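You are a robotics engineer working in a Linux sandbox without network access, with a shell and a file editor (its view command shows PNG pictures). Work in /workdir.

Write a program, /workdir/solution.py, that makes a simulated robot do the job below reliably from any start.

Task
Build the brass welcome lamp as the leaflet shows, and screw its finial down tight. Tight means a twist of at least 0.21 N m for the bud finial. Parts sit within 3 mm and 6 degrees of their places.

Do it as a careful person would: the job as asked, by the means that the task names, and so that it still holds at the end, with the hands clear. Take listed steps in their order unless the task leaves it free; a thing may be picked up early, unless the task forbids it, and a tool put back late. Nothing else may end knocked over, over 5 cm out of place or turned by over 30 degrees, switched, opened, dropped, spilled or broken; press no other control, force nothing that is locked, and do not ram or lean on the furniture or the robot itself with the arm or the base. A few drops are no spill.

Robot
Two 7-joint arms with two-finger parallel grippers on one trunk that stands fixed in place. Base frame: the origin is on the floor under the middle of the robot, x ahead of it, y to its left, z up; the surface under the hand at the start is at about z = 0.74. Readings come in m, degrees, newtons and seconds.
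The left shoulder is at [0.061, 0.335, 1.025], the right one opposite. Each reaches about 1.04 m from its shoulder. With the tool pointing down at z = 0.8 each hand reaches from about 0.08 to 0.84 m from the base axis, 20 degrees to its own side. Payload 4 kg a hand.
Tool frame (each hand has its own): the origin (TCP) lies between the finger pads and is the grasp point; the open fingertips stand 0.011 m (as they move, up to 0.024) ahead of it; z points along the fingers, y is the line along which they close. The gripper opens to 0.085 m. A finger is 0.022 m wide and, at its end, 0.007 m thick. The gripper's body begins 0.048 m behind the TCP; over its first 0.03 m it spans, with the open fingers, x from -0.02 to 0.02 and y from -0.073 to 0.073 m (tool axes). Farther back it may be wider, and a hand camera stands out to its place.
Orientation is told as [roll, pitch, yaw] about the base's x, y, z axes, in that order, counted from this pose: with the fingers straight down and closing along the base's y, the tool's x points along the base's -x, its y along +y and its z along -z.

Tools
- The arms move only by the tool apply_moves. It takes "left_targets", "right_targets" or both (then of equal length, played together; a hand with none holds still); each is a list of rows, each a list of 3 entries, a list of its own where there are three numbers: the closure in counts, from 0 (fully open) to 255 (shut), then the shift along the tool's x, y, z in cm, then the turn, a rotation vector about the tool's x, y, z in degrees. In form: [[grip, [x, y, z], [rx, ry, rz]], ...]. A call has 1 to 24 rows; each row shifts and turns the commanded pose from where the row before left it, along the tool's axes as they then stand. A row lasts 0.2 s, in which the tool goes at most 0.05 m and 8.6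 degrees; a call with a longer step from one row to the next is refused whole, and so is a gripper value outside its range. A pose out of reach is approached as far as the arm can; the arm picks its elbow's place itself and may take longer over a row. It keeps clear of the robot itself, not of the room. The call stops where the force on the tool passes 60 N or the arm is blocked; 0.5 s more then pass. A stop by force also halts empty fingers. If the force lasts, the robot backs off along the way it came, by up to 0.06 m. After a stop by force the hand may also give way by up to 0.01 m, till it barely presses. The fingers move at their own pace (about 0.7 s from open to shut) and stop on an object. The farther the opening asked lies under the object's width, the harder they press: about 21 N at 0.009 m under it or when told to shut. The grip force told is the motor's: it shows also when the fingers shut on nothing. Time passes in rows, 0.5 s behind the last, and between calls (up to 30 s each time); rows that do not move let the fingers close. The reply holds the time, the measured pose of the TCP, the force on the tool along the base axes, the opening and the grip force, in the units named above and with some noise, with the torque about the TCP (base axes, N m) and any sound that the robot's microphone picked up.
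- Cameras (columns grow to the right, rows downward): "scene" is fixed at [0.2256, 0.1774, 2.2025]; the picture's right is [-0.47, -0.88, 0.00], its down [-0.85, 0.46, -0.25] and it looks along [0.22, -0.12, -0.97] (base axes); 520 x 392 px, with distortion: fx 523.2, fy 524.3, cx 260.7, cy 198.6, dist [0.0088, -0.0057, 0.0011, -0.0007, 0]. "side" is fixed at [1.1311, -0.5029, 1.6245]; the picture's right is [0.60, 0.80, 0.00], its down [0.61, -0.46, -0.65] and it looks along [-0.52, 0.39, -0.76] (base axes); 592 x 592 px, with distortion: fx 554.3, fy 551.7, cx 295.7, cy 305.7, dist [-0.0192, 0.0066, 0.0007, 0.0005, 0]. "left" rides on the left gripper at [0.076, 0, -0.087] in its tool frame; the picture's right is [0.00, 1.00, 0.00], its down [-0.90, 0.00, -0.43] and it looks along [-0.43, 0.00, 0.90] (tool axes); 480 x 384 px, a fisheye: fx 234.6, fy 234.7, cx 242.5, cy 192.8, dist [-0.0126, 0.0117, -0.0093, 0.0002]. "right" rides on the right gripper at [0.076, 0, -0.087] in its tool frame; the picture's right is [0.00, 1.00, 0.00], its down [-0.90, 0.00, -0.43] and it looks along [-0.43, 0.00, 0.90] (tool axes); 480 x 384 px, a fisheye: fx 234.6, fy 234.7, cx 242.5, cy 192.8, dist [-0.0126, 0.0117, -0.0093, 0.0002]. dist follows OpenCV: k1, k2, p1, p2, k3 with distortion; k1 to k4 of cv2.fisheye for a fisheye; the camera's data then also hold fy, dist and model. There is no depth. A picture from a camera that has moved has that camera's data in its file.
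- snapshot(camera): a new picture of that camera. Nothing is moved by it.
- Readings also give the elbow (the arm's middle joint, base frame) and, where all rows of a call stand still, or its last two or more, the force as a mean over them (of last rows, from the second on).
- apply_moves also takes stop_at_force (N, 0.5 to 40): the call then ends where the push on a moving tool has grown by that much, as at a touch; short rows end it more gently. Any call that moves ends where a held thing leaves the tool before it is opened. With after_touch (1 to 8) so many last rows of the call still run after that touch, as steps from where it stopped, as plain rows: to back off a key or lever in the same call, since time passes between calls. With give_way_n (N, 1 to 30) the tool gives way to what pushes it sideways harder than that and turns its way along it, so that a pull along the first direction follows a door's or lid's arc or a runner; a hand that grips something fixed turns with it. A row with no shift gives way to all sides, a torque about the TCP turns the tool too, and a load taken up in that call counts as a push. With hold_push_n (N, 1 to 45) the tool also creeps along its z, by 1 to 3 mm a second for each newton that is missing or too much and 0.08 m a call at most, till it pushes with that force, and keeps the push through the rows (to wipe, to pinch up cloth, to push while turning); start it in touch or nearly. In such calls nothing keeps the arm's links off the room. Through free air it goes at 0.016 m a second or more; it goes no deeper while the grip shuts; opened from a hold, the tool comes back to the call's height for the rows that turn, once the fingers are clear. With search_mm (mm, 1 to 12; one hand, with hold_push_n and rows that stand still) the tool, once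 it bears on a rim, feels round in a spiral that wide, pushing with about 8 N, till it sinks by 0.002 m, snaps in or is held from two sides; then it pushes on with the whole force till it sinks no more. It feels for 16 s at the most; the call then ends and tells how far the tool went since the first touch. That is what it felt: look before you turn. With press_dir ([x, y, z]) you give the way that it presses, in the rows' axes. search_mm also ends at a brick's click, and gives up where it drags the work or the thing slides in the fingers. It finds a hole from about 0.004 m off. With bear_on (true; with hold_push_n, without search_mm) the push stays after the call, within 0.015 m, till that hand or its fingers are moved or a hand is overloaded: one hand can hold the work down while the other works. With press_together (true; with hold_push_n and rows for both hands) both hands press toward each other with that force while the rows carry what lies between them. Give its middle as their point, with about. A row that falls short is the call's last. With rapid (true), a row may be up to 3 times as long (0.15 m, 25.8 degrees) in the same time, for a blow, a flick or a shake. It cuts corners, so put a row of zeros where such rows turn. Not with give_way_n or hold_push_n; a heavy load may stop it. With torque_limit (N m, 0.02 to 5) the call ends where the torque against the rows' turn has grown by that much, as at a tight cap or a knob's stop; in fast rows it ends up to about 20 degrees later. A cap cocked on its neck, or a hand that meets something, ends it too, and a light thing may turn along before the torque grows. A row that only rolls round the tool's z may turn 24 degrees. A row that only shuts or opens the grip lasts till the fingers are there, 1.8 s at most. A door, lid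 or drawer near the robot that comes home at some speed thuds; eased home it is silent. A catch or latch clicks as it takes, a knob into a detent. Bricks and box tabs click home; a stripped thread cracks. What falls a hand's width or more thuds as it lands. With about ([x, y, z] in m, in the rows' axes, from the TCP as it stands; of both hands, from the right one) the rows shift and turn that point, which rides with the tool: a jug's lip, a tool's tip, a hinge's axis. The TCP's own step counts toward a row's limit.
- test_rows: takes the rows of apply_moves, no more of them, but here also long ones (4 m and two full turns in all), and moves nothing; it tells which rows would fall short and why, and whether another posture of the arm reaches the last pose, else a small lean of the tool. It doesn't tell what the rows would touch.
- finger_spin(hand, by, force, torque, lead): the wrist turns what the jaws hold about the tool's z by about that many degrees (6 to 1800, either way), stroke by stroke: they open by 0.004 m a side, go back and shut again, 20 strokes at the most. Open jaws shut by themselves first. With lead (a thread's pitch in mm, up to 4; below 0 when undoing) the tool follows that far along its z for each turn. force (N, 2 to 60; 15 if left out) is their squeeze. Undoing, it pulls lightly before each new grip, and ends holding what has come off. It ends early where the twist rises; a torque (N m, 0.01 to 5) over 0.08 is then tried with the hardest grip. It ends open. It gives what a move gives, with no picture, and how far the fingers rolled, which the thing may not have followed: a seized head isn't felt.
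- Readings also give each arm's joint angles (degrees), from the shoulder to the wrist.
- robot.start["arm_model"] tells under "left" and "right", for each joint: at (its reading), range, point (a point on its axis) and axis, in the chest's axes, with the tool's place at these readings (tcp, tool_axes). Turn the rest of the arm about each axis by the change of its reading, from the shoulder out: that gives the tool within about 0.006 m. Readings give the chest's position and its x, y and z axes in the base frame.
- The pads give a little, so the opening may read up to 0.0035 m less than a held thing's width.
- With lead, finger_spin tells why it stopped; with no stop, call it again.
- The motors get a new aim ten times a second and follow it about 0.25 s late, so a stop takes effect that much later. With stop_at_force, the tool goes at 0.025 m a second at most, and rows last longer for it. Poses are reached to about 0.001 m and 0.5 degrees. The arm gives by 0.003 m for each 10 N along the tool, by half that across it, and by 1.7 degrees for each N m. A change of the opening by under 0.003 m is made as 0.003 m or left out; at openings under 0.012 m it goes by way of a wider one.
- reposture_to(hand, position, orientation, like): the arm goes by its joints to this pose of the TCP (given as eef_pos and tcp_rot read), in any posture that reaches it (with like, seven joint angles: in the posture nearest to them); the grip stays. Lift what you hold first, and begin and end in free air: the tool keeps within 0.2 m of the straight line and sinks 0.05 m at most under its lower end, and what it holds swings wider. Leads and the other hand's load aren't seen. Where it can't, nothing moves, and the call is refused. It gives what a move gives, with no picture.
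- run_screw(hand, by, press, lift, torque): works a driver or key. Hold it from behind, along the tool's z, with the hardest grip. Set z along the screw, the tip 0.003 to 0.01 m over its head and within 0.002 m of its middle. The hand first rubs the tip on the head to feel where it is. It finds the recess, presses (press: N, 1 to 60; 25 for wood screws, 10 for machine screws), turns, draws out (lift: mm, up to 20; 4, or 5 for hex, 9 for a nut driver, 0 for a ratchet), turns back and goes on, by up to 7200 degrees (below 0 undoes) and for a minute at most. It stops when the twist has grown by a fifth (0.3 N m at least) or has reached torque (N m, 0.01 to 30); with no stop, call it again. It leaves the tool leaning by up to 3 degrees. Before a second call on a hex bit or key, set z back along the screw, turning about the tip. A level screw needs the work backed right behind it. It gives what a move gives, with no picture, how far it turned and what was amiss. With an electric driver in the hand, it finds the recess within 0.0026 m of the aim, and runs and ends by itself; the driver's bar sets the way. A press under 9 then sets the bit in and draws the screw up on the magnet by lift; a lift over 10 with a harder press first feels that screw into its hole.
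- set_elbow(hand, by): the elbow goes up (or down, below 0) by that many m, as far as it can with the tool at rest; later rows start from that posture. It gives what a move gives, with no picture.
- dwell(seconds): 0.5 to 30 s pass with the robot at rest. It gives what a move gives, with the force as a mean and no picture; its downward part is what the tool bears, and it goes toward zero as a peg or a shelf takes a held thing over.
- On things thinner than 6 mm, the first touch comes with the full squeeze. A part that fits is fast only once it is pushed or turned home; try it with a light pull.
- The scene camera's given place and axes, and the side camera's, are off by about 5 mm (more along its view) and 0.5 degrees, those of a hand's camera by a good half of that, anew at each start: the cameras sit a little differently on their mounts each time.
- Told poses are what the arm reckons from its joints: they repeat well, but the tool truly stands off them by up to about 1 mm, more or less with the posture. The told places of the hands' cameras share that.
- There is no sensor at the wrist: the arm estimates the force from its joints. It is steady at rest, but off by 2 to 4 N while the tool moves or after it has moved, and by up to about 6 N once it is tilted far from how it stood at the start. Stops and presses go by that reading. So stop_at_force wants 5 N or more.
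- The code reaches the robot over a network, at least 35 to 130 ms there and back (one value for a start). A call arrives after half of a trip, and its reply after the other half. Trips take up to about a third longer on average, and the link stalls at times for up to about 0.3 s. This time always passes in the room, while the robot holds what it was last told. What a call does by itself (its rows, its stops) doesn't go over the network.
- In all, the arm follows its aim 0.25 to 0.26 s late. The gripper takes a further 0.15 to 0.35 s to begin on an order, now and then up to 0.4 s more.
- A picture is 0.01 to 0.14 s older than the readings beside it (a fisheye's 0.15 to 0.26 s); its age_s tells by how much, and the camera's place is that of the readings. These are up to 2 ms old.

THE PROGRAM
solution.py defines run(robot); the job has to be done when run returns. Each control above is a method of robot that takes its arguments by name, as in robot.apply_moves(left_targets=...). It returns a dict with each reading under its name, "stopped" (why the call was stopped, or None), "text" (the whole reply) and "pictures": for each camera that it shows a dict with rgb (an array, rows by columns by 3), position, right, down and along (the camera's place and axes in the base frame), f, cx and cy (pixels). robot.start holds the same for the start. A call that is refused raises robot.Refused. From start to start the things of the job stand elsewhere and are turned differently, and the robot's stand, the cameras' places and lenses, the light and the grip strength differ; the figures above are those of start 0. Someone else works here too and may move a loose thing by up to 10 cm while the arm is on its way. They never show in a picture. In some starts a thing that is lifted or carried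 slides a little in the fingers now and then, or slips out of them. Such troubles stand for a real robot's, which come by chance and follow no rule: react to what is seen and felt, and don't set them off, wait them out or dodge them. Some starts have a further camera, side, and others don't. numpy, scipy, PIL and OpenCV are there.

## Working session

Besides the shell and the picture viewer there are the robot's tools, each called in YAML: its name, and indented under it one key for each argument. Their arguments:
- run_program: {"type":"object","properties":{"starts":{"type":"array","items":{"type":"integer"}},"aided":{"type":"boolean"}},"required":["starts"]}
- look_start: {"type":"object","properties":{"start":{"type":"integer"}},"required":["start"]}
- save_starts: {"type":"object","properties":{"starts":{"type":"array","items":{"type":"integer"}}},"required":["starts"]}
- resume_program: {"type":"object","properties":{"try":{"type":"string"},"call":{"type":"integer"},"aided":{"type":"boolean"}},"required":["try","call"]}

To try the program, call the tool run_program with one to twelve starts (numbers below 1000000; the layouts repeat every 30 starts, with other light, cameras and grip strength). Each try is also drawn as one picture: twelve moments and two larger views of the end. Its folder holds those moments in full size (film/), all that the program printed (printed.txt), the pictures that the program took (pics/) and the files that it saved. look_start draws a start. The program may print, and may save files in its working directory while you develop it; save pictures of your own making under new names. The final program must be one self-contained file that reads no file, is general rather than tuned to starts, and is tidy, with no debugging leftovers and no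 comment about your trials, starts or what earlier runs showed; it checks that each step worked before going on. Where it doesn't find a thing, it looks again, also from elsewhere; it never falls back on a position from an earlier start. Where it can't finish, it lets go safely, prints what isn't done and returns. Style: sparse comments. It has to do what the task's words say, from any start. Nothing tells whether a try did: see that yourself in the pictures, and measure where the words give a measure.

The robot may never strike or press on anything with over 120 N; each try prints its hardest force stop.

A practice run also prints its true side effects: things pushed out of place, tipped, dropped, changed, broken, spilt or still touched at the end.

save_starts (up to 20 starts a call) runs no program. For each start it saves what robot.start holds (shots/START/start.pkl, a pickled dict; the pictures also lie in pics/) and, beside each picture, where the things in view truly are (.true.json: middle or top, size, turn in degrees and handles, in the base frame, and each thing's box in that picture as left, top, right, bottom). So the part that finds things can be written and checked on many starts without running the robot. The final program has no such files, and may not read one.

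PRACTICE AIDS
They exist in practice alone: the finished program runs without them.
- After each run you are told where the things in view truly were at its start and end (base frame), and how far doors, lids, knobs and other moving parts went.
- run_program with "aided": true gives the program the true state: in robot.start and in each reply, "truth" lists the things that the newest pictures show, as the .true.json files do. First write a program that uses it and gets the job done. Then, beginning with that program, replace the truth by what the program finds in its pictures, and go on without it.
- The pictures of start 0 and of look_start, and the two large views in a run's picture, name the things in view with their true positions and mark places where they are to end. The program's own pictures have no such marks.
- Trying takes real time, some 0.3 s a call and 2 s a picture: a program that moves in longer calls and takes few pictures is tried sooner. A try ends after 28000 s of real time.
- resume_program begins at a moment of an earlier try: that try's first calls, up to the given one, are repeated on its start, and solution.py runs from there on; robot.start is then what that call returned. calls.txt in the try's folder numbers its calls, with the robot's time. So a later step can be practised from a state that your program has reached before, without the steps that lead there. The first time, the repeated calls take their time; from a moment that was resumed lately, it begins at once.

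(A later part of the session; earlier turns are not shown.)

run_program:
  starts: [76,77,78,79,80,81,82,83,84,85,86,87]

```text
start 76: the program ran to its end; ended at 1795 s after 1179 calls; force stops 0; side effects: none; picture: runs/042_start76/film.png
truly, at the start (base frame, m): lamp foot middle [0.601, -0.045, 0.858], turned -104.0 degrees; bell sleeve middle [0.46, 0.216, 0.758], turned -90.0 degrees; large drip dish middle [0.654, 0.135, 0.749], turned -91.0 degrees; ball sleeve middle [0.488, 0.081, 0.76], turned -85.0 degrees; arm hub middle [0.482, 0.391, 0.752], turned 77.0 degrees; lamp arm middle [0.506, -0.289, 0.765], turned 57.0 degrees; oil cup middle [0.404, 0.061, 0.753], turned 27.0 degrees; lamp arm middle [0.414, -0.148, 0.75], turned 84.0 degrees; oil cup middle [0.712, -0.527, 0.753], turned -155.0 degrees; lamp arm middle [0.469, -0.083, 0.75], turned -77.0 degrees; oil cup middle [0.736, -0.133, 0.753], turned -51.0 degrees; lamp arm middle [0.518, -0.54, 0.75], turned 145.0 degrees; oil cup middle [0.609, -0.425, 0.753], turned 60.0 degrees; lamp arm middle [0.384, -0.383, 0.75], turned 42.0 degrees; oil cup middle [0.664, -0.277, 0.753], turned 160.0 degrees; lamp arm middle [0.617, -0.522, 0.75], turned -148.0 degrees
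truly, at the end (base frame, m): lamp foot middle [0.566, -0.039, 0.858], turned -102.0 degrees; bell sleeve middle [0.567, -0.039, 0.785], turned -74.0 degrees; large drip dish middle [0.566, -0.039, 0.812], turned -98.0 degrees; ball sleeve middle [0.567, -0.039, 0.841], turned -69.0 degrees; arm hub middle [0.567, -0.039, 0.873], turned 74.0 degrees; lamp arm middle [0.509, -0.054, 0.883], turned -166.0 degrees; oil cup middle [0.589, 0.046, 0.906], turned 72.0 degrees; lamp arm middle [0.624, -0.025, 0.883], turned 14.0 degrees; oil cup middle [0.506, 0.025, 0.906], turned -96.0 degrees; lamp arm middle [0.608, -0.081, 0.883], turned -45.0 degrees; oil cup middle [0.544, -0.125, 0.906], turned -51.0 degrees; lamp arm middle [0.551, -0.096, 0.883], turned -105.0 degrees; oil cup middle [0.481, -0.061, 0.906], turned 59.0 degrees; lamp arm middle [0.582, 0.018, 0.883], turned 75.0 degrees; oil cup middle [0.652, -0.017, 0.906], turned 160.0 degrees; lamp arm middle [0.525, 0.003, 0.883], turned 134.0 degrees
The lamp is built and its finial is tight.

start 77: the program ran to its end; ended at 1936 s after 1265 calls; force stops 0; side effects: none; picture: runs/042_start77/film.png
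truly, at the start (base frame, m): lamp foot middle [0.63, 0.03, 0.858], turned -90.0 degrees; bell sleeve middle [0.51, 0.012, 0.758], turned 101.0 degrees; large drip dish middle [0.696, 0.227, 0.749], turned -99.0 degrees; ball sleeve middle [0.506, 0.196, 0.76], turned 162.0 degrees; arm hub middle [0.577, 0.415, 0.752], turned -93.0 degrees; lamp arm middle [0.456, -0.062, 0.75], turned -175.0 degrees; oil cup middle [0.574, 0.197, 0.753], turned -165.0 degrees; lamp arm middle [0.702, -0.165, 0.75], turned -175.0 degrees; oil cup middle [0.445, -0.158, 0.753], turned 7.0 degrees; lamp arm middle [0.565, -0.092, 0.75], turned -114.0 degrees; oil cup middle [0.623, -0.47, 0.753], turned 2.0 degrees; lamp arm middle [0.685, -0.364, 0.75], turned -71.0 degrees; oil cup middle [0.773, 0.093, 0.753], turned -37.0 degrees; lamp arm middle [0.468, -0.426, 0.75], turned -128.0 degrees; oil cup middle [0.682, -0.086, 0.753], turned 83.0 degrees; lamp arm middle [0.581, -0.174, 0.76], turned 175.0 degrees
truly, at the end (base frame, m): lamp foot middle [0.571, 0.037, 0.858], turned -97.0 degrees; bell sleeve middle [0.571, 0.038, 0.785], turned 101.0 degrees; large drip dish middle [0.571, 0.036, 0.812], turned -112.0 degrees; ball sleeve middle [0.571, 0.037, 0.841], turned 162.0 degrees; arm hub middle [0.571, 0.037, 0.873], turned -151.0 degrees; lamp arm middle [0.572, 0.096, 0.883], turned 89.0 degrees; oil cup middle [0.648, 0.08, 0.906], turned -136.0 degrees; lamp arm middle [0.52, 0.067, 0.883], turned 149.0 degrees; oil cup middle [0.648, -0.007, 0.906], turned -38.0 degrees; lamp arm middle [0.623, 0.066, 0.883], turned 29.0 degrees; oil cup middle [0.57, -0.052, 0.906], turned 77.0 degrees; lamp arm middle [0.623, 0.007, 0.883], turned -30.0 degrees; oil cup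 middle [0.572, 0.125, 0.906], turned -39.0 degrees; lamp arm middle [0.519, 0.008, 0.883], turned -151.0 degrees; oil cup middle [0.494, -0.006, 0.906], turned 82.0 degrees; lamp arm middle [0.571, -0.023, 0.883], turned -90.0 degrees
Looking again: the small dish has moved
The lamp is built and its finial is tight.

start 78: the program ran to its end; ended at 1889 s after 1222 calls; force stops 0; side effects: none; picture: runs/042_start78/film.png
truly, at the start (base frame, m): lamp foot middle [0.579, 0.104, 0.858], turned -85.0 degrees; bell sleeve middle [0.426, 0.102, 0.758], turned 68.0 degrees; large drip dish middle [0.688, 0.284, 0.749], turned 174.0 degrees; ball sleeve middle [0.447, 0.285, 0.76], turned 159.0 degrees; arm hub middle [0.399, 0.389, 0.752], turned -67.0 degrees; lamp arm middle [0.639, -0.098, 0.75], turned -147.0 degrees; oil cup middle [0.707, -0.182, 0.753], turned -166.0 degrees; lamp arm middle [0.854, -0.287, 0.75], turned -15.0 degrees; oil cup middle [0.432, -0.04, 0.753], turned -99.0 degrees; lamp arm middle [0.368, -0.121, 0.75], turned 20.0 degrees; oil cup middle [0.662, -0.249, 0.753], turned 82.0 degrees; lamp arm middle [0.469, -0.429, 0.75], turned 172.0 degrees; oil cup middle [0.587, -0.272, 0.753], turned 99.0 degrees; lamp arm middle [0.725, -0.078, 0.75], turned 49.0 degrees; oil cup middle [0.641, -0.014, 0.753], turned 105.0 degrees; lamp arm middle [0.405, -0.215, 0.75], turned -108.0 degrees
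truly, at the end (base frame, m): lamp foot middle [0.526, 0.097, 0.858], turned -83.0 degrees; bell sleeve middle [0.526, 0.098, 0.785], turned 7.0 degrees; large drip dish middle [0.526, 0.098, 0.812], turned 158.0 degrees; ball sleeve middle [0.526, 0.096, 0.841], turned 175.0 degrees; arm hub middle [0.526, 0.097, 0.873], turned 45.0 degrees; lamp arm middle [0.511, 0.154, 0.883], turned 105.0 degrees; oil cup middle [0.549, 0.011, 0.906], turned -106.0 degrees; lamp arm middle [0.484, 0.055, 0.883], turned -135.0 degrees; oil cup middle [0.504, 0.182, 0.906], turned -96.0 degrees; lamp arm middle [0.469, 0.113, 0.883], turned 164.0 degrees; oil cup middle [0.61, 0.074, 0.906], turned 98.0 degrees; lamp arm middle [0.541, 0.039, 0.883], turned -75.0 degrees; oil cup middle [0.464, 0.035, 0.906], turned 114.0 degrees; lamp arm middle [0.568, 0.138, 0.883], turned 44.0 degrees; oil cup middle [0.589, 0.158, 0.906], turned 75.0 degrees; lamp arm middle [0.583, 0.081, 0.883], turned -14.0 degrees
The lamp is built and its finial is tight.

start 79: the program ran to its end; ended at 2075 s after 1359 calls; force stops 0; side effects: none; picture: runs/042_start79/film.png
truly, at the start (base frame, m): lamp foot middle [0.655, 0.11, 0.858], turned -10.0 degrees; bell sleeve middle [0.448, 0.181, 0.758], turned -53.0 degrees; large drip dish middle [0.701, 0.304, 0.749], turned -128.0 degrees; ball sleeve middle [0.407, 0.052, 0.76], turned -68.0 degrees; arm hub middle [0.533, 0.517, 0.752], turned 142.0 degrees; lamp arm middle [0.513, 0.159, 0.75], turned 96.0 degrees; oil cup middle [0.732, -0.056, 0.753], turned 85.0 degrees; lamp arm middle [0.569, -0.454, 0.754], turned -104.0 degrees; oil cup middle [0.51, -0.014, 0.753], turned 126.0 degrees; lamp arm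 middle [0.642, -0.006, 0.75], turned 164.0 degrees; oil cup middle [0.611, -0.096, 0.753], turned -5.0 degrees; lamp arm middle [0.468, -0.248, 0.748], turned -61.0 degrees; oil cup middle [0.801, -0.314, 0.753], turned -160.0 degrees; lamp arm middle [0.696, -0.36, 0.75], turned 156.0 degrees; oil cup middle [0.469, -0.373, 0.753], turned 8.0 degrees; lamp arm middle [0.745, -0.151, 0.75], turned 58.0 degrees
truly, at the end (base frame, m): lamp foot middle [0.53, 0.084, 0.858], turned -30.0 degrees; bell sleeve middle [0.531, 0.084, 0.785], turned -24.0 degrees; large drip dish middle [0.531, 0.084, 0.812], turned -150.0 degrees; ball sleeve middle [0.53, 0.084, 0.841], turned -84.0 degrees; arm hub middle [0.53, 0.085, 0.873], turned 60.0 degrees; lamp arm middle [0.501, 0.136, 0.883], turned 119.0 degrees; oil cup middle [0.442, 0.085, 0.906], turned 71.0 degrees; lamp arm middle [0.501, 0.033, 0.883], turned -120.0 degrees; oil cup middle [0.574, 0.008, 0.906], turned 94.0 degrees; lamp arm middle [0.56, 0.136, 0.883], turned 60.0 degrees; oil cup middle [0.619, 0.084, 0.906], turned 9.0 degrees; lamp arm middle [0.471, 0.085, 0.883], turned 180.0 degrees; oil cup middle [0.486, 0.008, 0.906], turned -106.0 degrees; lamp arm middle [0.56, 0.034, 0.883], turned -60.0 degrees; oil cup middle [0.487, 0.162, 0.906], turned 173.0 degrees; lamp arm middle [0.59, 0.084, 0.883], turned 0.0 degrees
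Looking again: the left hand lost what it held
The lamp is built and its finial is tight.

start 80: the program ran to its end; ended at 1842 s after 1257 calls; force stops 0; side effects: none; picture: runs/042_start80/film.png
truly, at the start (base frame, m): lamp foot middle [0.526, 0.055, 0.858], turned 176.0 degrees; bell sleeve middle [0.362, 0.174, 0.758], turned -94.0 degrees; large drip dish middle [0.611, 0.265, 0.749], turned 84.0 degrees; ball sleeve middle [0.358, 0.028, 0.76], turned 119.0 degrees; arm hub middle [0.451, 0.417, 0.752], turned -14.0 degrees; lamp arm middle [0.56, -0.309, 0.75], turned 87.0 degrees; oil cup middle [0.605, -0.216, 0.753], turned -147.0 degrees; lamp arm middle [0.443, -0.2, 0.765], turned 0.0 degrees; oil cup middle [0.437, -0.454, 0.753], turned 65.0 degrees; lamp arm middle [0.618, -0.087, 0.75], turned 77.0 degrees; oil cup middle [0.692, -0.08, 0.753], turned 14.0 degrees; lamp arm middle [0.326, -0.08, 0.75], turned 167.0 degrees; oil cup middle [0.673, 0.071, 0.753], turned 15.0 degrees; lamp arm middle [0.323, -0.16, 0.75], turned 81.0 degrees; oil cup middle [0.515, -0.089, 0.753], turned -107.0 degrees; lamp arm middle [0.466, -0.374, 0.76], turned -175.0 degrees
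truly, at the end (base frame, m): lamp foot middle [0.526, 0.055, 0.858], turned 176.0 degrees; bell sleeve middle [0.527, 0.055, 0.785], turned -49.0 degrees; large drip dish middle [0.526, 0.056, 0.812], turned 75.0 degrees; ball sleeve middle [0.526, 0.055, 0.841], turned 104.0 degrees; arm hub middle [0.527, 0.055, 0.873], turned 107.0 degrees; lamp arm middle [0.469, 0.069, 0.883], turned 166.0 degrees; oil cup middle [0.553, -0.029, 0.906], turned -85.0 degrees; lamp arm middle [0.567, 0.098, 0.883], turned 47.0 degrees; oil cup middle [0.613, 0.034, 0.906], turned 142.0 degrees; lamp arm middle [0.486, 0.012, 0.883], turned -134.0 degrees; oil cup middle [0.501, 0.139, 0.906], turned -44.0 degrees; lamp arm middle [0.509, 0.111, 0.883], turned 107.0 degrees; oil cup middle [0.587, 0.119, 0.906], turned 32.0 degrees; lamp arm middle [0.544, -0.002, 0.883], turned -73.0 degrees; oil cup middle [0.466, -0.009, 0.906], turned -135.0 degrees; lamp arm middle [0.584, 0.041, 0.883], turned -13.0 degrees
Looking again: the large dish has moved
The lamp is built and its finial is tight.

start 81: the program ran to its end; ended at 1723 s after 1165 calls; force stops 0; side effects: none; picture: runs/042_start81/film.png
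truly, at the start (base frame, m): lamp foot middle [0.509, 0.045, 0.858], turned -3.0 degrees; bell sleeve middle [0.543, 0.533, 0.758], turned -31.0 degrees; large drip dish middle [0.687, 0.218, 0.749], turned -158.0 degrees; ball sleeve middle [0.502, 0.171, 0.76], turned 29.0 degrees; arm hub middle [0.481, 0.291, 0.752], turned -131.0 degrees; lamp arm middle [0.591, -0.144, 0.75], turned -173.0 degrees; oil cup middle [0.587, -0.252, 0.753], turned -20.0 degrees; lamp arm middle [0.631, -0.048, 0.75], turned 70.0 degrees; oil cup middle [0.736, -0.273, 0.753], turned -135.0 degrees; lamp arm middle [0.831, -0.299, 0.75], turned 27.0 degrees; oil cup middle [0.582, -0.346, 0.753], turned -152.0 degrees; lamp arm middle [0.373, -0.174, 0.75], turned -143.0 degrees; oil cup middle [0.693, -0.167, 0.753], turned -25.0 degrees; lamp arm middle [0.463, -0.222, 0.763], turned 145.0 degrees; oil cup middle [0.707, -0.029, 0.753], turned -16.0 degrees; lamp arm middle [0.351, -0.051, 0.75], turned -62.0 degrees
truly, at the end (base frame, m): lamp foot middle [0.509, 0.045, 0.858], turned -3.0 degrees; bell sleeve middle [0.51, 0.046, 0.785], turned -104.0 degrees; large drip dish middle [0.509, 0.045, 0.812], turned -173.0 degrees; ball sleeve middle [0.51, 0.044, 0.841], turned 41.0 degrees; arm hub middle [0.51, 0.044, 0.873], turned -106.0 degrees; lamp arm middle [0.493, -0.013, 0.883], turned -106.0 degrees; oil cup middle [0.535, 0.129, 0.906], turned -36.0 degrees; lamp arm middle [0.469, 0.087, 0.883], turned 134.0 degrees; oil cup middle [0.571, -0.02, 0.906], turned -91.0 degrees; lamp arm middle [0.567, 0.058, 0.883], turned 14.0 degrees; oil cup middle [0.423, 0.023, 0.906], turned -152.0 degrees; lamp arm middle [0.452, 0.03, 0.883], turned -166.0 degrees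; oil cup middle [0.485, -0.041, 0.906], turned 5.0 degrees; lamp arm middle [0.55, 0.001, 0.883], turned -46.0 degrees; oil cup middle [0.596, 0.065, 0.906], turned -77.0 degrees; lamp arm middle [0.526, 0.101, 0.883], turned 74.0 degrees
Looking again: the large dish has moved
The lamp is built and its finial is tight.

start 82: the program ran to its end; ended at 2265 s after 1533 calls; force stops 0; side effects: none; picture: runs/042_start82/film.png
truly, at the start (base frame, m): lamp foot middle [0.63, 0.08, 0.858], turned -90.0 degrees; bell sleeve middle [0.456, 0.274, 0.758], turned -22.0 degrees; large drip dish middle [0.669, 0.275, 0.749], turned 88.0 degrees; ball sleeve middle [0.523, -0.044, 0.76], turned -62.0 degrees; arm hub middle [0.573, 0.535, 0.752], turned -133.0 degrees; lamp arm middle [0.424, -0.064, 0.75], turned 32.0 degrees; oil cup middle [0.515, 0.105, 0.753], turned 158.0 degrees; lamp arm middle [0.508, 0.187, 0.75], turned -179.0 degrees; oil cup middle [0.826, -0.278, 0.753], turned 87.0 degrees; lamp arm middle [0.685, -0.268, 0.75], turned 172.0 degrees; oil cup middle [0.628, -0.187, 0.753], turned -4.0 degrees; lamp arm middle [0.744, -0.057, 0.75], turned 35.0 degrees; oil cup middle [0.71, -0.214, 0.753], turned 104.0 degrees; lamp arm middle [0.437, -0.238, 0.75], turned 125.0 degrees; oil cup middle [0.772, 0.061, 0.753], turned -120.0 degrees; lamp arm middle [0.714, -0.146, 0.75], turned 153.0 degrees
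truly, at the end (base frame, m): lamp foot middle [0.527, 0.082, 0.858], turned -95.0 degrees; bell sleeve middle [0.527, 0.081, 0.785], turned -14.0 degrees; large drip dish middle [0.528, 0.082, 0.812], turned 75.0 degrees; ball sleeve middle [0.528, 0.082, 0.841], turned -63.0 degrees; arm hub middle [0.528, 0.082, 0.873], turned 178.0 degrees; lamp arm middle [0.587, 0.079, 0.883], turned -2.0 degrees; oil cup middle [0.616, 0.078, 0.906], turned 156.0 degrees; lamp arm middle [0.556, 0.029, 0.883], turned -62.0 degrees; oil cup middle [0.57, 0.004, 0.906], turned 71.0 degrees; lamp arm middle [0.469, 0.084, 0.883], turned 178.0 degrees; oil cup middle [0.481, 0.007, 0.906], turned 13.0 degrees; lamp arm middle [0.497, 0.032, 0.883], turned -122.0 degrees; oil cup middle [0.486, 0.16, 0.906], turned 27.0 degrees; lamp arm middle [0.56, 0.132, 0.883], turned 58.0 degrees; oil cup middle [0.576, 0.156, 0.906], turned 178.0 degrees; lamp arm middle [0.5, 0.134, 0.883], turned 118.0 degrees
Looking again: the left hand lost what it held
Looking again: the right hand lost what it held
Looking again: the left hand lost what it held
Looking again: the right hand lost what it held
The lamp is built and its finial is tight.

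start 83: the program ran to its end; ended at 3009 s after 1944 calls; force stops 0; side effects: none; picture: runs/042_start83/film.png
truly, at the start (base frame, m): lamp foot middle [0.602, 0.097, 0.858], turned -91.0 degrees; bell sleeve middle [0.595, 0.537, 0.758], turned 176.0 degrees; large drip dish middle [0.595, 0.303, 0.749], turned -164.0 degrees; ball sleeve middle [0.74, 0.065, 0.76], turned -10.0 degrees; arm hub middle [0.428, 0.389, 0.752], turned 173.0 degrees; lamp arm middle [0.385, -0.039, 0.75], turned -95.0 degrees; oil cup middle [0.648, -0.101, 0.753], turned 95.0 degrees; lamp arm middle [0.538, -0.048, 0.75], turned 102.0 degrees; oil cup middle [0.736, -0.047, 0.753], turned 112.0 degrees; lamp arm middle [0.628, -0.28, 0.75], turned -121.0 degrees; oil cup middle [0.769, -0.342, 0.753], turned -115.0 degrees; lamp arm middle [0.577, -0.361, 0.75], turned 169.0 degrees; oil cup middle [0.666, -0.026, 0.753], turned -148.0 degrees; lamp arm middle [0.47, -0.402, 0.75], turned 94.0 degrees; oil cup middle [0.612, -0.186, 0.753], turned 119.0 degrees; lamp arm middle [0.657, -0.392, 0.75], turned -97.0 degrees
truly, at the end (base frame, m): lamp foot middle [0.539, 0.07, 0.858], turned -97.0 degrees; bell sleeve middle [0.54, 0.071, 0.785], turned 116.0 degrees; large drip dish middle [0.538, 0.07, 0.812], turned -165.0 degrees; ball sleeve middle [0.539, 0.07, 0.841], turned -19.0 degrees; arm hub middle [0.539, 0.071, 0.873], turned 179.0 degrees; lamp arm middle [0.508, 0.02, 0.882], turned -122.0 degrees; oil cup middle [0.648, -0.101, 0.753], turned 95.0 degrees; lamp arm middle [0.598, 0.069, 0.882], turned -1.0 degrees; oil cup middle [0.736, -0.047, 0.753], turned 112.0 degrees; lamp arm middle [0.479, 0.072, 0.882], turned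 178.0 degrees; oil cup middle [0.769, -0.342, 0.753], turned -115.0 degrees; lamp arm middle [0.567, 0.018, 0.882], turned -61.0 degrees; oil cup middle [0.666, -0.026, 0.753], turned -148.0 degrees; lamp arm middle [0.51, 0.123, 0.882], turned 119.0 degrees; oil cup middle [0.612, -0.186, 0.753], turned 119.0 degrees; lamp arm middle [0.57, 0.121, 0.882], turned 58.0 degrees
Looking again: the hub has moved
Looking again: the left hand lost what it held
Looking again: the hub cap is not where it was expected
Looking again: not all parts were seen
Looking again: not all parts were seen
Looking again: no hub cap is in sight
Looking again: not all parts were seen
Looking again: not all parts were seen
Looking again: no hub cap is in sight
Looking again: not all parts were seen
Looking again: not all parts were seen
Looking again: no hub cap is in sight
Looking again: not all parts were seen
Looking again: not all parts were seen
Looking again: no hub cap is in sight
Looking again: not all parts were seen
Looking again: not all parts were seen
Looking again: no hub cap is in sight
Looking again: not all parts were seen
Looking again: not all parts were seen
Looking again: no hub cap is in sight
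Looking again: not all parts were seen
Looking again: not all parts were seen
Looking again: no hub cap is in sight
Stopped: no hub cap is in sight
Not done: hub cap: 1 not on the lamp; spool sleeve: 1 not on the lamp; small dish: 1 not on the lamp; finial: 1 not on the lamp; oil cup: 6 not on the lamp; finial: not tight

start 84: the program ran to its end; ended at 2056 s after 1294 calls; force stops 0; side effects: none; picture: runs/042_start84/film.png
truly, at the start (base frame, m): lamp foot middle [0.472, 0.051, 0.858], turned 172.0 degrees; bell sleeve middle [0.691, -0.009, 0.758], turned 98.0 degrees; large drip dish middle [0.64, 0.137, 0.749], turned 5.0 degrees; ball sleeve middle [0.348, 0.039, 0.76], turned -118.0 degrees; arm hub middle [0.371, 0.195, 0.752], turned -3.0 degrees; lamp arm middle [0.527, -0.39, 0.75], turned -62.0 degrees; oil cup middle [0.593, 0.002, 0.753], turned 94.0 degrees; lamp arm middle [0.552, -0.228, 0.75], turned 23.0 degrees; oil cup middle [0.7, -0.263, 0.753], turned 6.0 degrees; lamp arm middle [0.371, -0.096, 0.75], turned -119.0 degrees; oil cup middle [0.699, -0.336, 0.753], turned -80.0 degrees; lamp arm middle [0.469, -0.113, 0.75], turned 44.0 degrees; oil cup middle [0.656, -0.145, 0.753], turned 2.0 degrees; lamp arm middle [0.339, -0.339, 0.75], turned -90.0 degrees; oil cup middle [0.393, -0.475, 0.753], turned 96.0 degrees; lamp arm middle [0.576, -0.529, 0.75], turned 15.0 degrees
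truly, at the end (base frame, m): lamp foot middle [0.472, 0.051, 0.858], turned 172.0 degrees; bell sleeve middle [0.472, 0.05, 0.785], turned 79.0 degrees; large drip dish middle [0.472, 0.051, 0.812], turned 1.0 degrees; ball sleeve middle [0.472, 0.051, 0.841], turned -133.0 degrees; arm hub middle [0.472, 0.05, 0.873], turned 30.0 degrees; lamp arm middle [0.472, -0.009, 0.883], turned -90.0 degrees; oil cup middle [0.549, 0.007, 0.906], turned 94.0 degrees; lamp arm middle [0.523, 0.081, 0.883], turned 30.0 degrees; oil cup middle [0.548, 0.095, 0.906], turned 1.0 degrees; lamp arm middle [0.472, 0.11, 0.883], turned 90.0 degrees; oil cup middle [0.472, -0.038, 0.906], turned -20.0 degrees; lamp arm middle [0.42, 0.08, 0.883], turned 150.0 degrees; oil cup middle [0.395, 0.007, 0.906], turned 2.0 degrees; lamp arm middle [0.421, 0.021, 0.883], turned -150.0 degrees; oil cup middle [0.395, 0.094, 0.906], turned -97.0 degrees; lamp arm middle [0.523, 0.021, 0.883], turned -30.0 degrees
Looking again: the right hand lost what it held
Looking again: the right hand lost what it held
The lamp is built and its finial is tight.

start 85: the program ran to its end; ended at 2122 s after 1317 calls; force stops 0; side effects: none; picture: runs/042_start85/film.png
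truly, at the start (base frame, m): lamp foot middle [0.577, 0.075, 0.858], turned -93.0 degrees; bell sleeve middle [0.76, 0.289, 0.758], turned 127.0 degrees; large drip dish middle [0.595, 0.238, 0.749], turned 173.0 degrees; ball sleeve middle [0.445, 0.032, 0.76], turned 157.0 degrees; arm hub middle [0.548, 0.41, 0.752], turned 65.0 degrees; lamp arm middle [0.384, -0.175, 0.75], turned 146.0 degrees; oil cup middle [0.584, -0.072, 0.753], turned 146.0 degrees; lamp arm middle [0.672, -0.435, 0.75], turned 61.0 degrees; oil cup middle [0.7, -0.173, 0.753], turned -41.0 degrees; lamp arm middle [0.724, 0.086, 0.75], turned -4.0 degrees; oil cup middle [0.471, -0.394, 0.753], turned 77.0 degrees; lamp arm middle [0.772, -0.287, 0.75], turned 142.0 degrees; oil cup middle [0.694, -0.023, 0.753], turned -100.0 degrees; lamp arm middle [0.397, -0.405, 0.75], turned -148.0 degrees; oil cup middle [0.578, -0.414, 0.753], turned 76.0 degrees; lamp arm middle [0.422, -0.039, 0.75], turned 177.0 degrees
truly, at the end (base frame, m): lamp foot middle [0.566, 0.045, 0.858], turned -94.0 degrees; bell sleeve middle [0.565, 0.044, 0.785], turned 93.0 degrees; large drip dish middle [0.566, 0.045, 0.812], turned 172.0 degrees; ball sleeve middle [0.566, 0.044, 0.841], turned 142.0 degrees; arm hub middle [0.566, 0.044, 0.873], turned -3.0 degrees; lamp arm middle [0.598, 0.094, 0.883], turned 57.0 degrees; oil cup middle [0.519, -0.031, 0.906], turned 140.0 degrees; lamp arm middle [0.625, 0.042, 0.883], turned -2.0 degrees; oil cup middle [0.614, 0.118, 0.906], turned -77.0 degrees; lamp arm middle [0.534, -0.006, 0.883], turned -122.0 degrees; oil cup middle [0.526, 0.123, 0.906], turned -124.0 degrees; lamp arm middle [0.539, 0.097, 0.883], turned 117.0 degrees; oil cup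 middle [0.655, 0.041, 0.906], turned -81.0 degrees; lamp arm middle [0.593, -0.008, 0.883], turned -63.0 degrees; oil cup middle [0.606, -0.034, 0.906], turned 57.0 degrees; lamp arm middle [0.507, 0.048, 0.883], turned 177.0 degrees
Looking again: the large dish has moved
Looking again: the left hand lost what it held
The lamp is built and its finial is tight.

start 86: the program ran to its end; ended at 2137 s after 1375 calls; force stops 0; side effects: none; picture: runs/042_start86/film.png
truly, at the start (base frame, m): lamp foot middle [0.68, -0.02, 0.858], turned -90.0 degrees; bell sleeve middle [0.638, 0.108, 0.758], turned -133.0 degrees; large drip dish middle [0.776, 0.176, 0.749], turned 20.0 degrees; ball sleeve middle [0.639, 0.208, 0.76], turned -72.0 degrees; arm hub middle [0.596, 0.381, 0.752], turned -165.0 degrees; lamp arm middle [0.527, -0.538, 0.75], turned 33.0 degrees; oil cup middle [0.837, -0.127, 0.753], turned -137.0 degrees; lamp arm middle [0.466, -0.317, 0.75], turned -55.0 degrees; oil cup middle [0.774, -0.298, 0.753], turned 96.0 degrees; lamp arm middle [0.711, -0.141, 0.75], turned -112.0 degrees; oil cup middle [0.649, -0.135, 0.753], turned -123.0 degrees; lamp arm middle [0.84, -0.43, 0.75], turned 12.0 degrees; oil cup middle [0.488, -0.073, 0.753], turned 173.0 degrees; lamp arm middle [0.701, -0.478, 0.75], turned 7.0 degrees; oil cup middle [0.471, -0.232, 0.753], turned -66.0 degrees; lamp arm middle [0.583, -0.122, 0.75], turned 87.0 degrees
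truly, at the end (base frame, m): lamp foot middle [0.537, 0.038, 0.858], turned -83.0 degrees; bell sleeve middle [0.538, 0.037, 0.785], turned -145.0 degrees; large drip dish middle [0.537, 0.039, 0.812], turned 0.0 degrees; ball sleeve middle [0.538, 0.038, 0.841], turned -72.0 degrees; arm hub middle [0.537, 0.037, 0.873], turned -165.0 degrees; lamp arm middle [0.495, 0.079, 0.883], turned 134.0 degrees; oil cup middle [0.514, -0.047, 0.906], turned -90.0 degrees; lamp arm middle [0.522, -0.019, 0.883], turned -105.0 degrees; oil cup middle [0.475, 0.1, 0.906], turned 125.0 degrees; lamp arm middle [0.552, 0.094, 0.883], turned 75.0 degrees; oil cup middle [0.6, -0.025, 0.906], turned -120.0 degrees; lamp arm middle [0.594, 0.053, 0.883], turned 15.0 degrees; oil cup middle [0.561, 0.122, 0.906], turned 38.0 degrees; lamp arm middle [0.579, -0.004, 0.883], turned -45.0 degrees; oil cup middle [0.451, 0.014, 0.906], turned -51.0 degrees; lamp arm middle [0.48, 0.021, 0.883], turned -165.0 degrees
Looking again: the oil cup is not where it was expected
Looking again: the oil cup cannot be set down as it is held
The lamp is built and its finial is tight.

start 87: the program ran to its end; ended at 1884 s after 1196 calls; force stops 0; side effects: none; picture: runs/042_start87/film.png
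truly, at the start (base frame, m): lamp foot middle [0.63, 0.056, 0.858], turned -82.0 degrees; bell sleeve middle [0.413, 0.251, 0.758], turned -156.0 degrees; large drip dish middle [0.627, 0.266, 0.749], turned -93.0 degrees; ball sleeve middle [0.504, 0.259, 0.76], turned -17.0 degrees; arm hub middle [0.56, 0.447, 0.752], turned -164.0 degrees; lamp arm middle [0.672, -0.204, 0.75], turned -178.0 degrees; oil cup middle [0.407, -0.002, 0.753], turned 161.0 degrees; lamp arm middle [0.434, -0.293, 0.75], turned 103.0 degrees; oil cup middle [0.688, -0.095, 0.753], turned 119.0 degrees; lamp arm middle [0.584, -0.442, 0.75], turned -122.0 degrees; oil cup middle [0.681, -0.35, 0.753], turned -159.0 degrees; lamp arm middle [0.44, -0.408, 0.75], turned -173.0 degrees; oil cup middle [0.757, -0.362, 0.753], turned 78.0 degrees; lamp arm middle [0.487, -0.362, 0.76], turned -5.0 degrees; oil cup middle [0.775, 0.009, 0.753], turned -156.0 degrees; lamp arm middle [0.771, -0.206, 0.75], turned 105.0 degrees
truly, at the end (base frame, m): lamp foot middle [0.583, 0.015, 0.858], turned -80.0 degrees; bell sleeve middle [0.584, 0.015, 0.785], turned -126.0 degrees; large drip dish middle [0.583, 0.016, 0.812], turned -105.0 degrees; ball sleeve middle [0.583, 0.015, 0.841], turned -17.0 degrees; arm hub middle [0.584, 0.015, 0.873], turned 135.0 degrees; lamp arm middle [0.526, 0.0, 0.883], turned -166.0 degrees; oil cup middle [0.607, 0.101, 0.906], turned 142.0 degrees; lamp arm middle [0.6, 0.072, 0.883], turned 75.0 degrees; oil cup middle [0.561, -0.071, 0.906], turned 135.0 degrees; lamp arm middle [0.626, -0.027, 0.883], turned -45.0 degrees; oil cup middle [0.646, -0.047, 0.906], turned -10.0 degrees; lamp arm middle [0.543, 0.058, 0.883], turned 133.0 degrees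; oil cup middle [0.523, 0.079, 0.906], turned 123.0 degrees; lamp arm middle [0.568, -0.042, 0.883], turned -105.0 degrees; oil cup middle [0.669, 0.037, 0.906], turned 175.0 degrees; lamp arm middle [0.641, 0.03, 0.883], turned 14.0 degrees
The lamp is built and its finial is tight.
```

View /workdir/runs/042_start83/film.png

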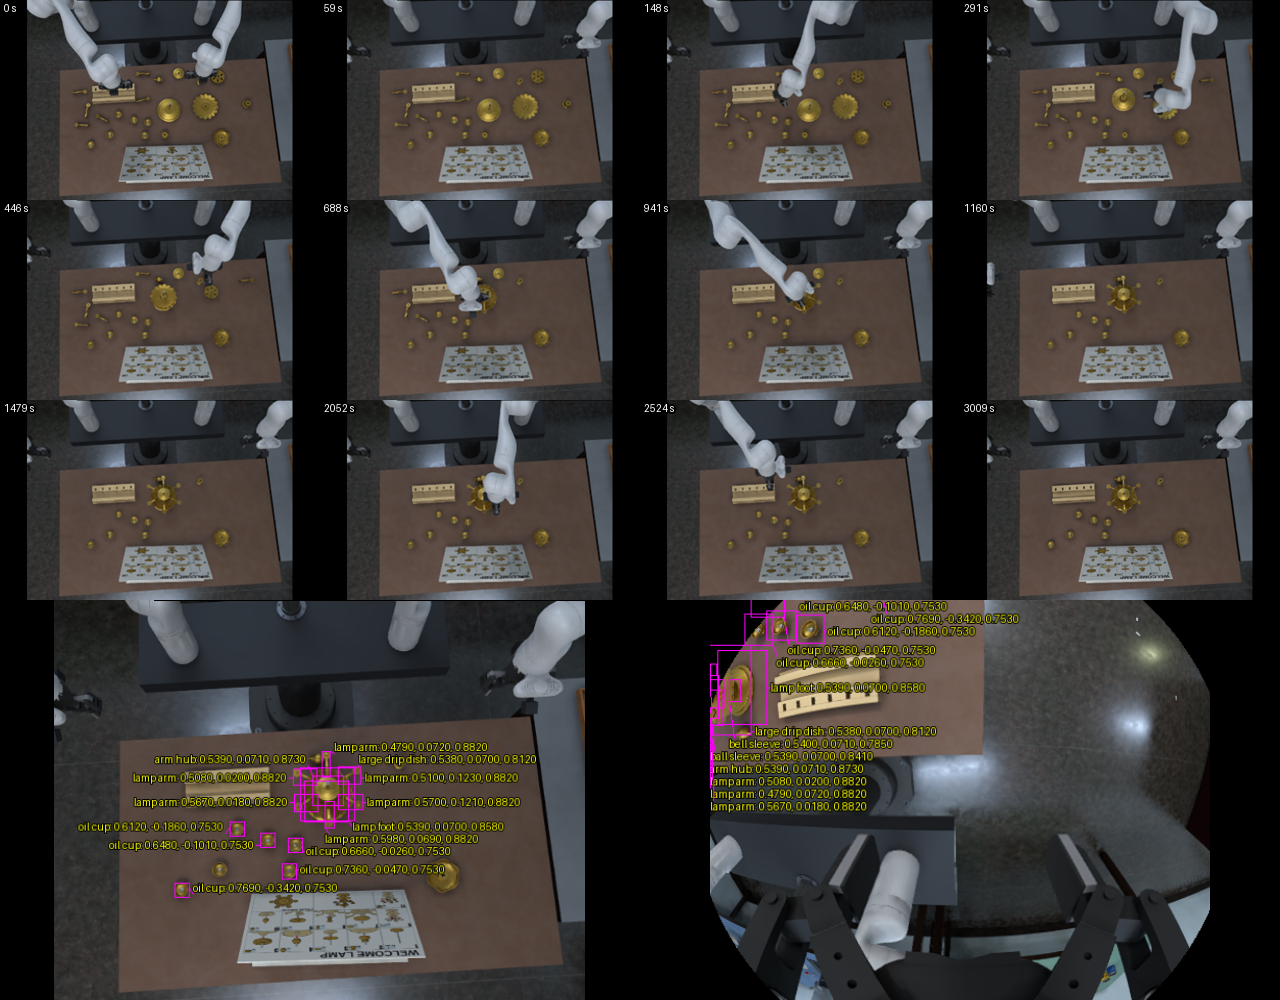

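```bash
cd /workdir; ls runs/042_start83 runs/042_start83/film; ls runs/042_start83/pics | wc -l; grep -n -i "left the tool\|thud\|sound" runs/042_start83/calls.txt | head; head -c 1500 runs/042_start83/calls.txt
```

```text
runs/042_start83:
calls.txt
film
film.png
pics
printed.txt
solution.py

runs/042_start83/film:
00_0s.png
01_59s.png
02_148s.png
03_291s.png
04_446s.png
05_688s.png
06_941s.png
07_1160s.png
08_1479s.png
09_2052s.png
10_2524s.png
11_3009s.png
1004
1 1.6 s apply_moves
2 2.8 s apply_moves
3 5.6 s apply_moves
4 13.9 s reposture_to
5 17.6 s apply_moves
6 25.9 s reposture_to
7 26.7 s apply_moves
8 30.1 s apply_moves
9 30.9 s apply_moves
10 31.1 s snapshot
11 33.1 s apply_moves
12 33.9 s apply_moves
13 34.0 s snapshot
14 36.0 s apply_moves
15 36.9 s apply_moves
16 37.0 s snapshot
17 39.1 s apply_moves
18 40.0 s apply_moves
19 40.0 s snapshot
20 45.5 s apply_moves
21 46.3 s apply_moves
22 47.1 s apply_moves
23 47.2 s snapshot
24 49.2 s apply_moves
25 50.0 s apply_moves
26 50.1 s snapshot
27 52.1 s apply_moves
28 53.0 s apply_moves
29 53.1 s snapshot
30 55.1 s apply_moves
31 55.9 s apply_moves
32 56.0 s snapshot
33 59.5 s apply_moves
34 60.5 s reposture_to
35 61.3 s apply_moves
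36 65.0 s apply_moves
37 65.8 s apply_moves
38 65.9 s snapshot
39 67.9 s apply_moves
40 68.7 s apply_moves
41 68.8 s snapshot
42 70.8 s apply_moves
43 71.6 s apply_moves
44 71.7 s snapshot
45 73.7 s apply_moves
46 74.6 s apply_moves
47 74.7 s snapshot
48 80.1 s apply_moves
49 80.9 s apply_moves
50 81.7 s apply_moves
51 81.8 s snapshot
52 83.8 s apply_moves
53 84.7 s apply_moves
54 84.8 s snapshot
55 86.8 s apply_moves
56 87.6 s apply_moves
57 87.7 s snapshot
58 89.8 s apply_moves
59 90.6 s apply_moves
60 90.7 s snapshot
61 124.1 s apply_moves
62 125.1 s reposture_to
63 130.0 s apply_moves
64 131.6 s apply_moves
65 132.7 s apply_moves
66 133.5 s apply_moves
67 133.7 s snapshot
68 135.1 s apply_moves
69 135.9 s apply_moves
70 136.0 s snapshot
71 137.3 s a
```

```bash
cd /workdir; awk '$2>1040 && $2<1260' runs/042_start83/calls.txt | tr '\n' ';' | sed 's/apply_moves/am/g; s/snapshot/SN/g' | cut -c1-2500; echo; ls runs/042_start83/pics | sed -n '400,470p' | tr '\n' ' '; cat mont.py
```

```text
724 1041.3 s am;725 1044.8 s am;726 1045.6 s am;727 1045.7 s SN;728 1047.7 s am;729 1048.5 s am;730 1048.6 s SN;731 1050.6 s am;732 1051.4 s am;733 1051.5 s SN;734 1053.5 s am;735 1054.4 s am;736 1054.5 s SN;737 1059.9 s am;738 1060.7 s am;739 1061.5 s am;740 1061.6 s SN;741 1063.6 s am;742 1064.4 s am;743 1064.5 s SN;744 1066.5 s am;745 1067.3 s am;746 1067.4 s SN;747 1069.5 s am;748 1070.3 s am;749 1070.4 s SN;750 1095.7 s am;751 1096.8 s reposture_to;752 1100.8 s am;753 1102.0 s am;754 1103.2 s am;755 1104.0 s am;756 1104.1 s SN;757 1105.5 s am;758 1106.3 s am;759 1106.5 s SN;760 1108.4 s am;761 1109.2 s am;762 1112.0 s am;763 1113.4 s am;764 1114.3 s am;765 1114.4 s SN;766 1115.2 s am;767 1116.8 s am;768 1118.0 s am;769 1123.5 s am;770 1124.7 s am;771 1125.5 s am;772 1125.6 s SN;773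 1127.7 s am;774 1128.6 s am;775 1128.7 s SN;776 1130.9 s am;777 1131.7 s am;778 1131.8 s SN;779 1134.0 s am;780 1134.8 s am;781 1134.9 s SN;782 1141.1 s am;783 1141.9 s am;784 1142.7 s am;785 1142.8 s SN;786 1145.0 s am;787 1145.8 s am;788 1145.9 s SN;789 1147.9 s am;790 1148.7 s am;791 1148.8 s SN;792 1150.8 s am;793 1151.7 s am;794 1151.7 s SN;795 1155.2 s am;796 1156.0 s reposture_to;797 1156.8 s am;798 1160.2 s am;799 1161.0 s am;800 1161.1 s SN;801 1163.1 s am;802 1164.0 s am;803 1164.1 s SN;804 1166.2 s am;805 1167.0 s am;806 1167.2 s SN;807 1169.2 s am;808 1170.1 s am;809 1170.2 s SN;810 1175.6 s am;811 1176.4 s am;812 1177.2 s am;813 1177.3 s SN;814 1179.3 s am;815 1180.2 s am;816 1180.3 s SN;817 1182.4 s am;818 1183.2 s am;819 1183.3 s SN;820 1185.3 s am;821 1186.1 s am;822 1186.2 s SN;823 1211.9 s am;824 1212.9 s reposture_to;825 1213.7 s am;826 1217.2 s am;827 1218.2 s am;828 1218.3 s SN;829 1220.3 s am;830 1221.1 s am;831 1221.2 s SN;832 1223.2 s am;833 1224.1 s am;834 1224.2 s SN;835 1226.2 s am;836 1227.0 s am;837 1227.1 s SN;838 1232.5 s am;839 1233.3 s am;840 1234.1 s am;841 1234.2 s SN;842 1236.2 s am;843 1237.0 s am;844 1237.1 s SN;845 1239.2 s am;846 1240.0 s am;847 1240.1 s SN;848 1242.1 s am;849 1243.0 s am;850 1243.1 s SN;851 1246.5 s am;852 1247.5 s reposture_to;853 1248.3 s am;854 1251.7 s am;855 1252.5 s am;856 1252.6 s SN;857 1254.6 s am;858 1255.5 s am;859 1255.6 s SN;860 1257.6 s am;861 1258.4 s am;862 1258.5 s SN;

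1588_left.png 1594_right.json 1594_right.png 1597_right.json 1597_right.png 159_left.json 159_left.png 1600_right.json 1600_right.png 1603_right.json 1603_right.png 1607_right.json 1607_right.png 1610_right.json 1610_right.png 1613_right.json 1613_right.png 1616_right.json 1616_right.png 1622_left.json 1622_left.png 1625_left.json 1625_left.png 1629_left.json 1629_left.png 1632_left.json 1632_left.png 1636_left.json 1636_left.png 1639_left.json 1639_left.png 1642_left.json 1642_left.png 1645_left.json 1645_left.png 164_left.json 164_left.png 1651_right.json 1651_right.png 1654_right.json 1654_right.png 1657_right.json 1657_right.png 1660_right.json 1660_right.png 1664_right.json 1664_right.png 1667_right.json 1667_right.png 1670_right.json 1670_right.png 1673_right.json 1673_right.png 1679_left.json 1679_left.png 1682_left.json 1682_left.png 1685_left.json 1685_left.png 1688_left.json 1688_left.png 1692_left.json 1692_left.png 1695_left.json 1695_left.png 1698_left.json 1698_left.png 169_left.json 169_left.png 1701_left.json 1701_left.png import sys, cv2, numpy as np
def mont(files, out, cols, scale=1.0, labels=None):
    ims=[cv2.imread(f) if isinstance(f,str) else f for f in files]
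    ims=[cv2.resize(i,None,fx=scale,fy=scale,interpolation=cv2.INTER_CUBIC if scale>=1 else cv2.INTER_AREA) for i in ims]
    h=max(i.shape[0] for i in ims); w=max(i.shape[1] for i in ims)
    rows=(len(ims)+cols-1)//cols
    M=np.zeros((rows*h,cols*w,3),np.uint8)
    for k,i in enumerate(ims):
        r,c=divmod(k,cols); M[r*h:r*h+i.shape[0],c*w:c*w+i.shape[1]]=i
        l=labels[k] if labels else (files[k][-28:] if isinstance(files[k],str) else '')
        cv2.putText(M,str(l),(c*w+3,r*h+14),0,0.45,(0,255,255),1)
    cv2.imwrite(out,M)
if __name__=='__main__':
    mont(sys.argv[4:],sys.argv[1],int(sys.argv[2]),float(sys.argv[3]))
```

```bash
cd /workdir; P=runs/042_start83/pics; ls $P/*.png | sed 's/.*\///' | sort -n | awk -F_ '$1>680 && $1<830' | tr '\n' ' '; python3 mont.py v/m83.png 3 1.0 $P/756_left.png $P/765_left.png $P/772_left.png $P/781_left.png $P/785_left.png $P/788_left.png
```

```text
683_right.png 687_right.png 690_right.png 693_right.png 704_right.png 707_right.png 714_left.png 717_left.png 722_left.png 727_left.png 731_left.png 734_left.png 737_left.png 750_left.png 753_left.png 756_left.png 759_left.png 763_left.png 766_left.png 769_left.png 772_left.png 779_right.png 782_right.png 785_right.png 788_right.png 792_right.png 795_right.png 798_right.png 801_right.png 809_left.png 812_left.png 818_left.png 825_left.png 828_left.png [ WARN:0@0.014] global loadsave.cpp:275 findDecoder imread_('runs/042_start83/pics/765_left.png'): can't open/read file: check file path/integrity
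[ WARN:0@0.020] global loadsave.cpp:275 findDecoder imread_('runs/042_start83/pics/781_left.png'): can't open/read file: check file path/integrity
[ WARN:0@0.020] global loadsave.cpp:275 findDecoder imread_('runs/042_start83/pics/785_left.png'): can't open/read file: check file path/integrity
[ WARN:0@0.020] global loadsave.cpp:275 findDecoder imread_('runs/042_start83/pics/788_left.png'): can't open/read file: check file path/integrity
Traceback (most recent call last):
  File "/workdir/mont.py", line 14, in <module>
    mont(sys.argv[4:],sys.argv[1],int(sys.argv[2]),float(sys.argv[3]))
    ~~~~^^^^^^^^^^^^^^^^^^^^^^^^^^^^^^^^^^^^^^^^^^^^^^^^^^^^^^^^^^^^^^
  File "/workdir/mont.py", line 4, in mont
    ims=[cv2.resize(i,None,fx=scale,fy=scale,interpolation=cv2.INTER_CUBIC if scale>=1 else cv2.INTER_AREA) for i in ims]
         ~~~~~~~~~~^^^^^^^^^^^^^^^^^^^^^^^^^^^^^^^^^^^^^^^^^^^^^^^^^^^^^^^^^^^^^^^^^^^^^^^^^^^^^^^^^^^^^^^^
cv2.error: OpenCV(4.12.0) /io/opencv/modules/imgproc/src/resize.cpp:4208: error: (-215:Assertion failed) !ssize.empty() in function 'resize'
```

View /workdir/v/m83.png

```text
The path /workdir/v/m83.png does not exist. Please provide a valid path.
```

```bash
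cd /workdir; P=runs/042_start83/pics; python3 mont.py v/m83.png 3 1.0 $P/717_left.png $P/722_left.png $P/737_left.png $P/753_left.png $P/809_left.png $P/818_left.png; awk '$1>=700 && $1<=724' runs/042_start83/calls.txt | tr '\n' ';'
```

```text
700 1011.2 s apply_moves;701 1012.0 s apply_moves;702 1012.1 s snapshot;703 1014.9 s apply_moves;704 1015.7 s apply_moves;705 1015.8 s snapshot;706 1017.8 s apply_moves;707 1018.6 s apply_moves;708 1018.7 s snapshot;709 1024.2 s apply_moves;710 1025.0 s apply_moves;711 1025.8 s apply_moves;712 1025.9 s snapshot;713 1027.9 s apply_moves;714 1028.7 s apply_moves;715 1028.8 s snapshot;716 1031.6 s apply_moves;717 1032.4 s apply_moves;718 1032.5 s snapshot;719 1034.6 s apply_moves;720 1035.4 s apply_moves;721 1035.5 s snapshot;722 1038.9 s apply_moves;723 1039.7 s reposture_to;724 1041.3 s apply_moves;
```

View /workdir/v/m83.png

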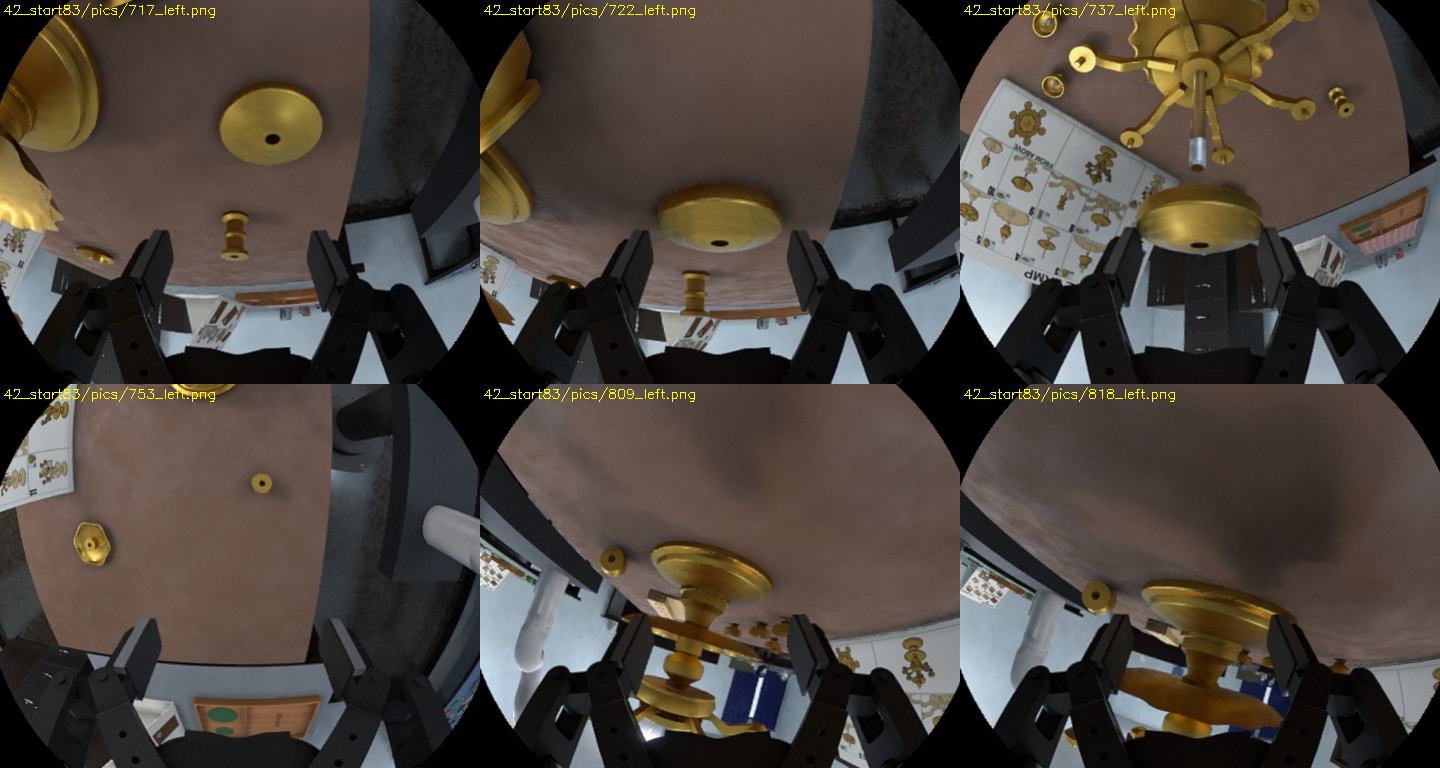

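```bash
cd /workdir; P=runs/042_start83/pics; python3 mont.py v/m83.png 3 1.0 $P/756_left.png $P/759_left.png $P/763_left.png $P/766_left.png $P/788_right.png $P/792_right.png; awk '$1>=676 && $1<=699' runs/042_start83/calls.txt | tr '\n' ';'; grep -c snapshot runs/042_start83/calls.txt; grep snapshot runs/042_start83/calls.txt | awk '{print NR, $1, $2}' | sed -n '125,150p' | tr '\n' ';'; ls $P/*.png | sed 's/.*\///' | sort -n | awk '{print NR, $1}' | sed -n '125,155p' | tr '\n' ';'
```

```text
676 978.5 s apply_moves;677 978.6 s snapshot;678 982.5 s apply_moves;679 984.1 s apply_moves;680 984.9 s apply_moves;681 985.0 s snapshot;682 987.3 s apply_moves;683 988.1 s apply_moves;684 988.2 s snapshot;685 989.8 s apply_moves;686 990.6 s apply_moves;687 990.7 s snapshot;688 992.3 s apply_moves;689 993.1 s apply_moves;690 993.9 s apply_moves;691 994.7 s apply_moves;692 998.5 s apply_moves;693 1000.6 s apply_moves;694 1001.8 s apply_moves;695 1003.4 s apply_moves;696 1004.6 s apply_moves;697 1008.3 s apply_moves;698 1009.1 s apply_moves;699 1009.2 s snapshot;498
125 594 870.3;126 610 892.1;127 613 894.1;128 620 906.0;129 623 908.3;130 629 915.5;131 634 920.7;132 638 928.1;133 641 931.4;134 644 933.8;135 654 948.0;136 657 950.1;137 664 963.9;138 667 967.0;139 672 973.4;140 677 978.6;141 681 985.0;142 684 988.2;143 687 990.7;144 699 1009.2;145 702 1012.1;146 705 1015.8;147 708 1018.7;148 712 1025.9;149 715 1028.8;150 718 1032.5;125 627_left.png;126 632_left.png;127 636_left.png;128 639_left.png;129 642_left.png;130 659_left.png;131 662_left.png;132 669_right.png;133 672_right.png;134 678_right.png;135 683_right.png;136 687_right.png;137 690_right.png;138 693_right.png;139 704_right.png;140 707_right.png;141 714_left.png;142 717_left.png;143 722_left.png;144 727_left.png;145 731_left.png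;146 734_left.png;147 737_left.png;148 750_left.png;149 753_left.png;150 756_left.png;151 759_left.png;152 763_left.png;153 766_left.png;154 769_left.png;155 772_left.png;
```

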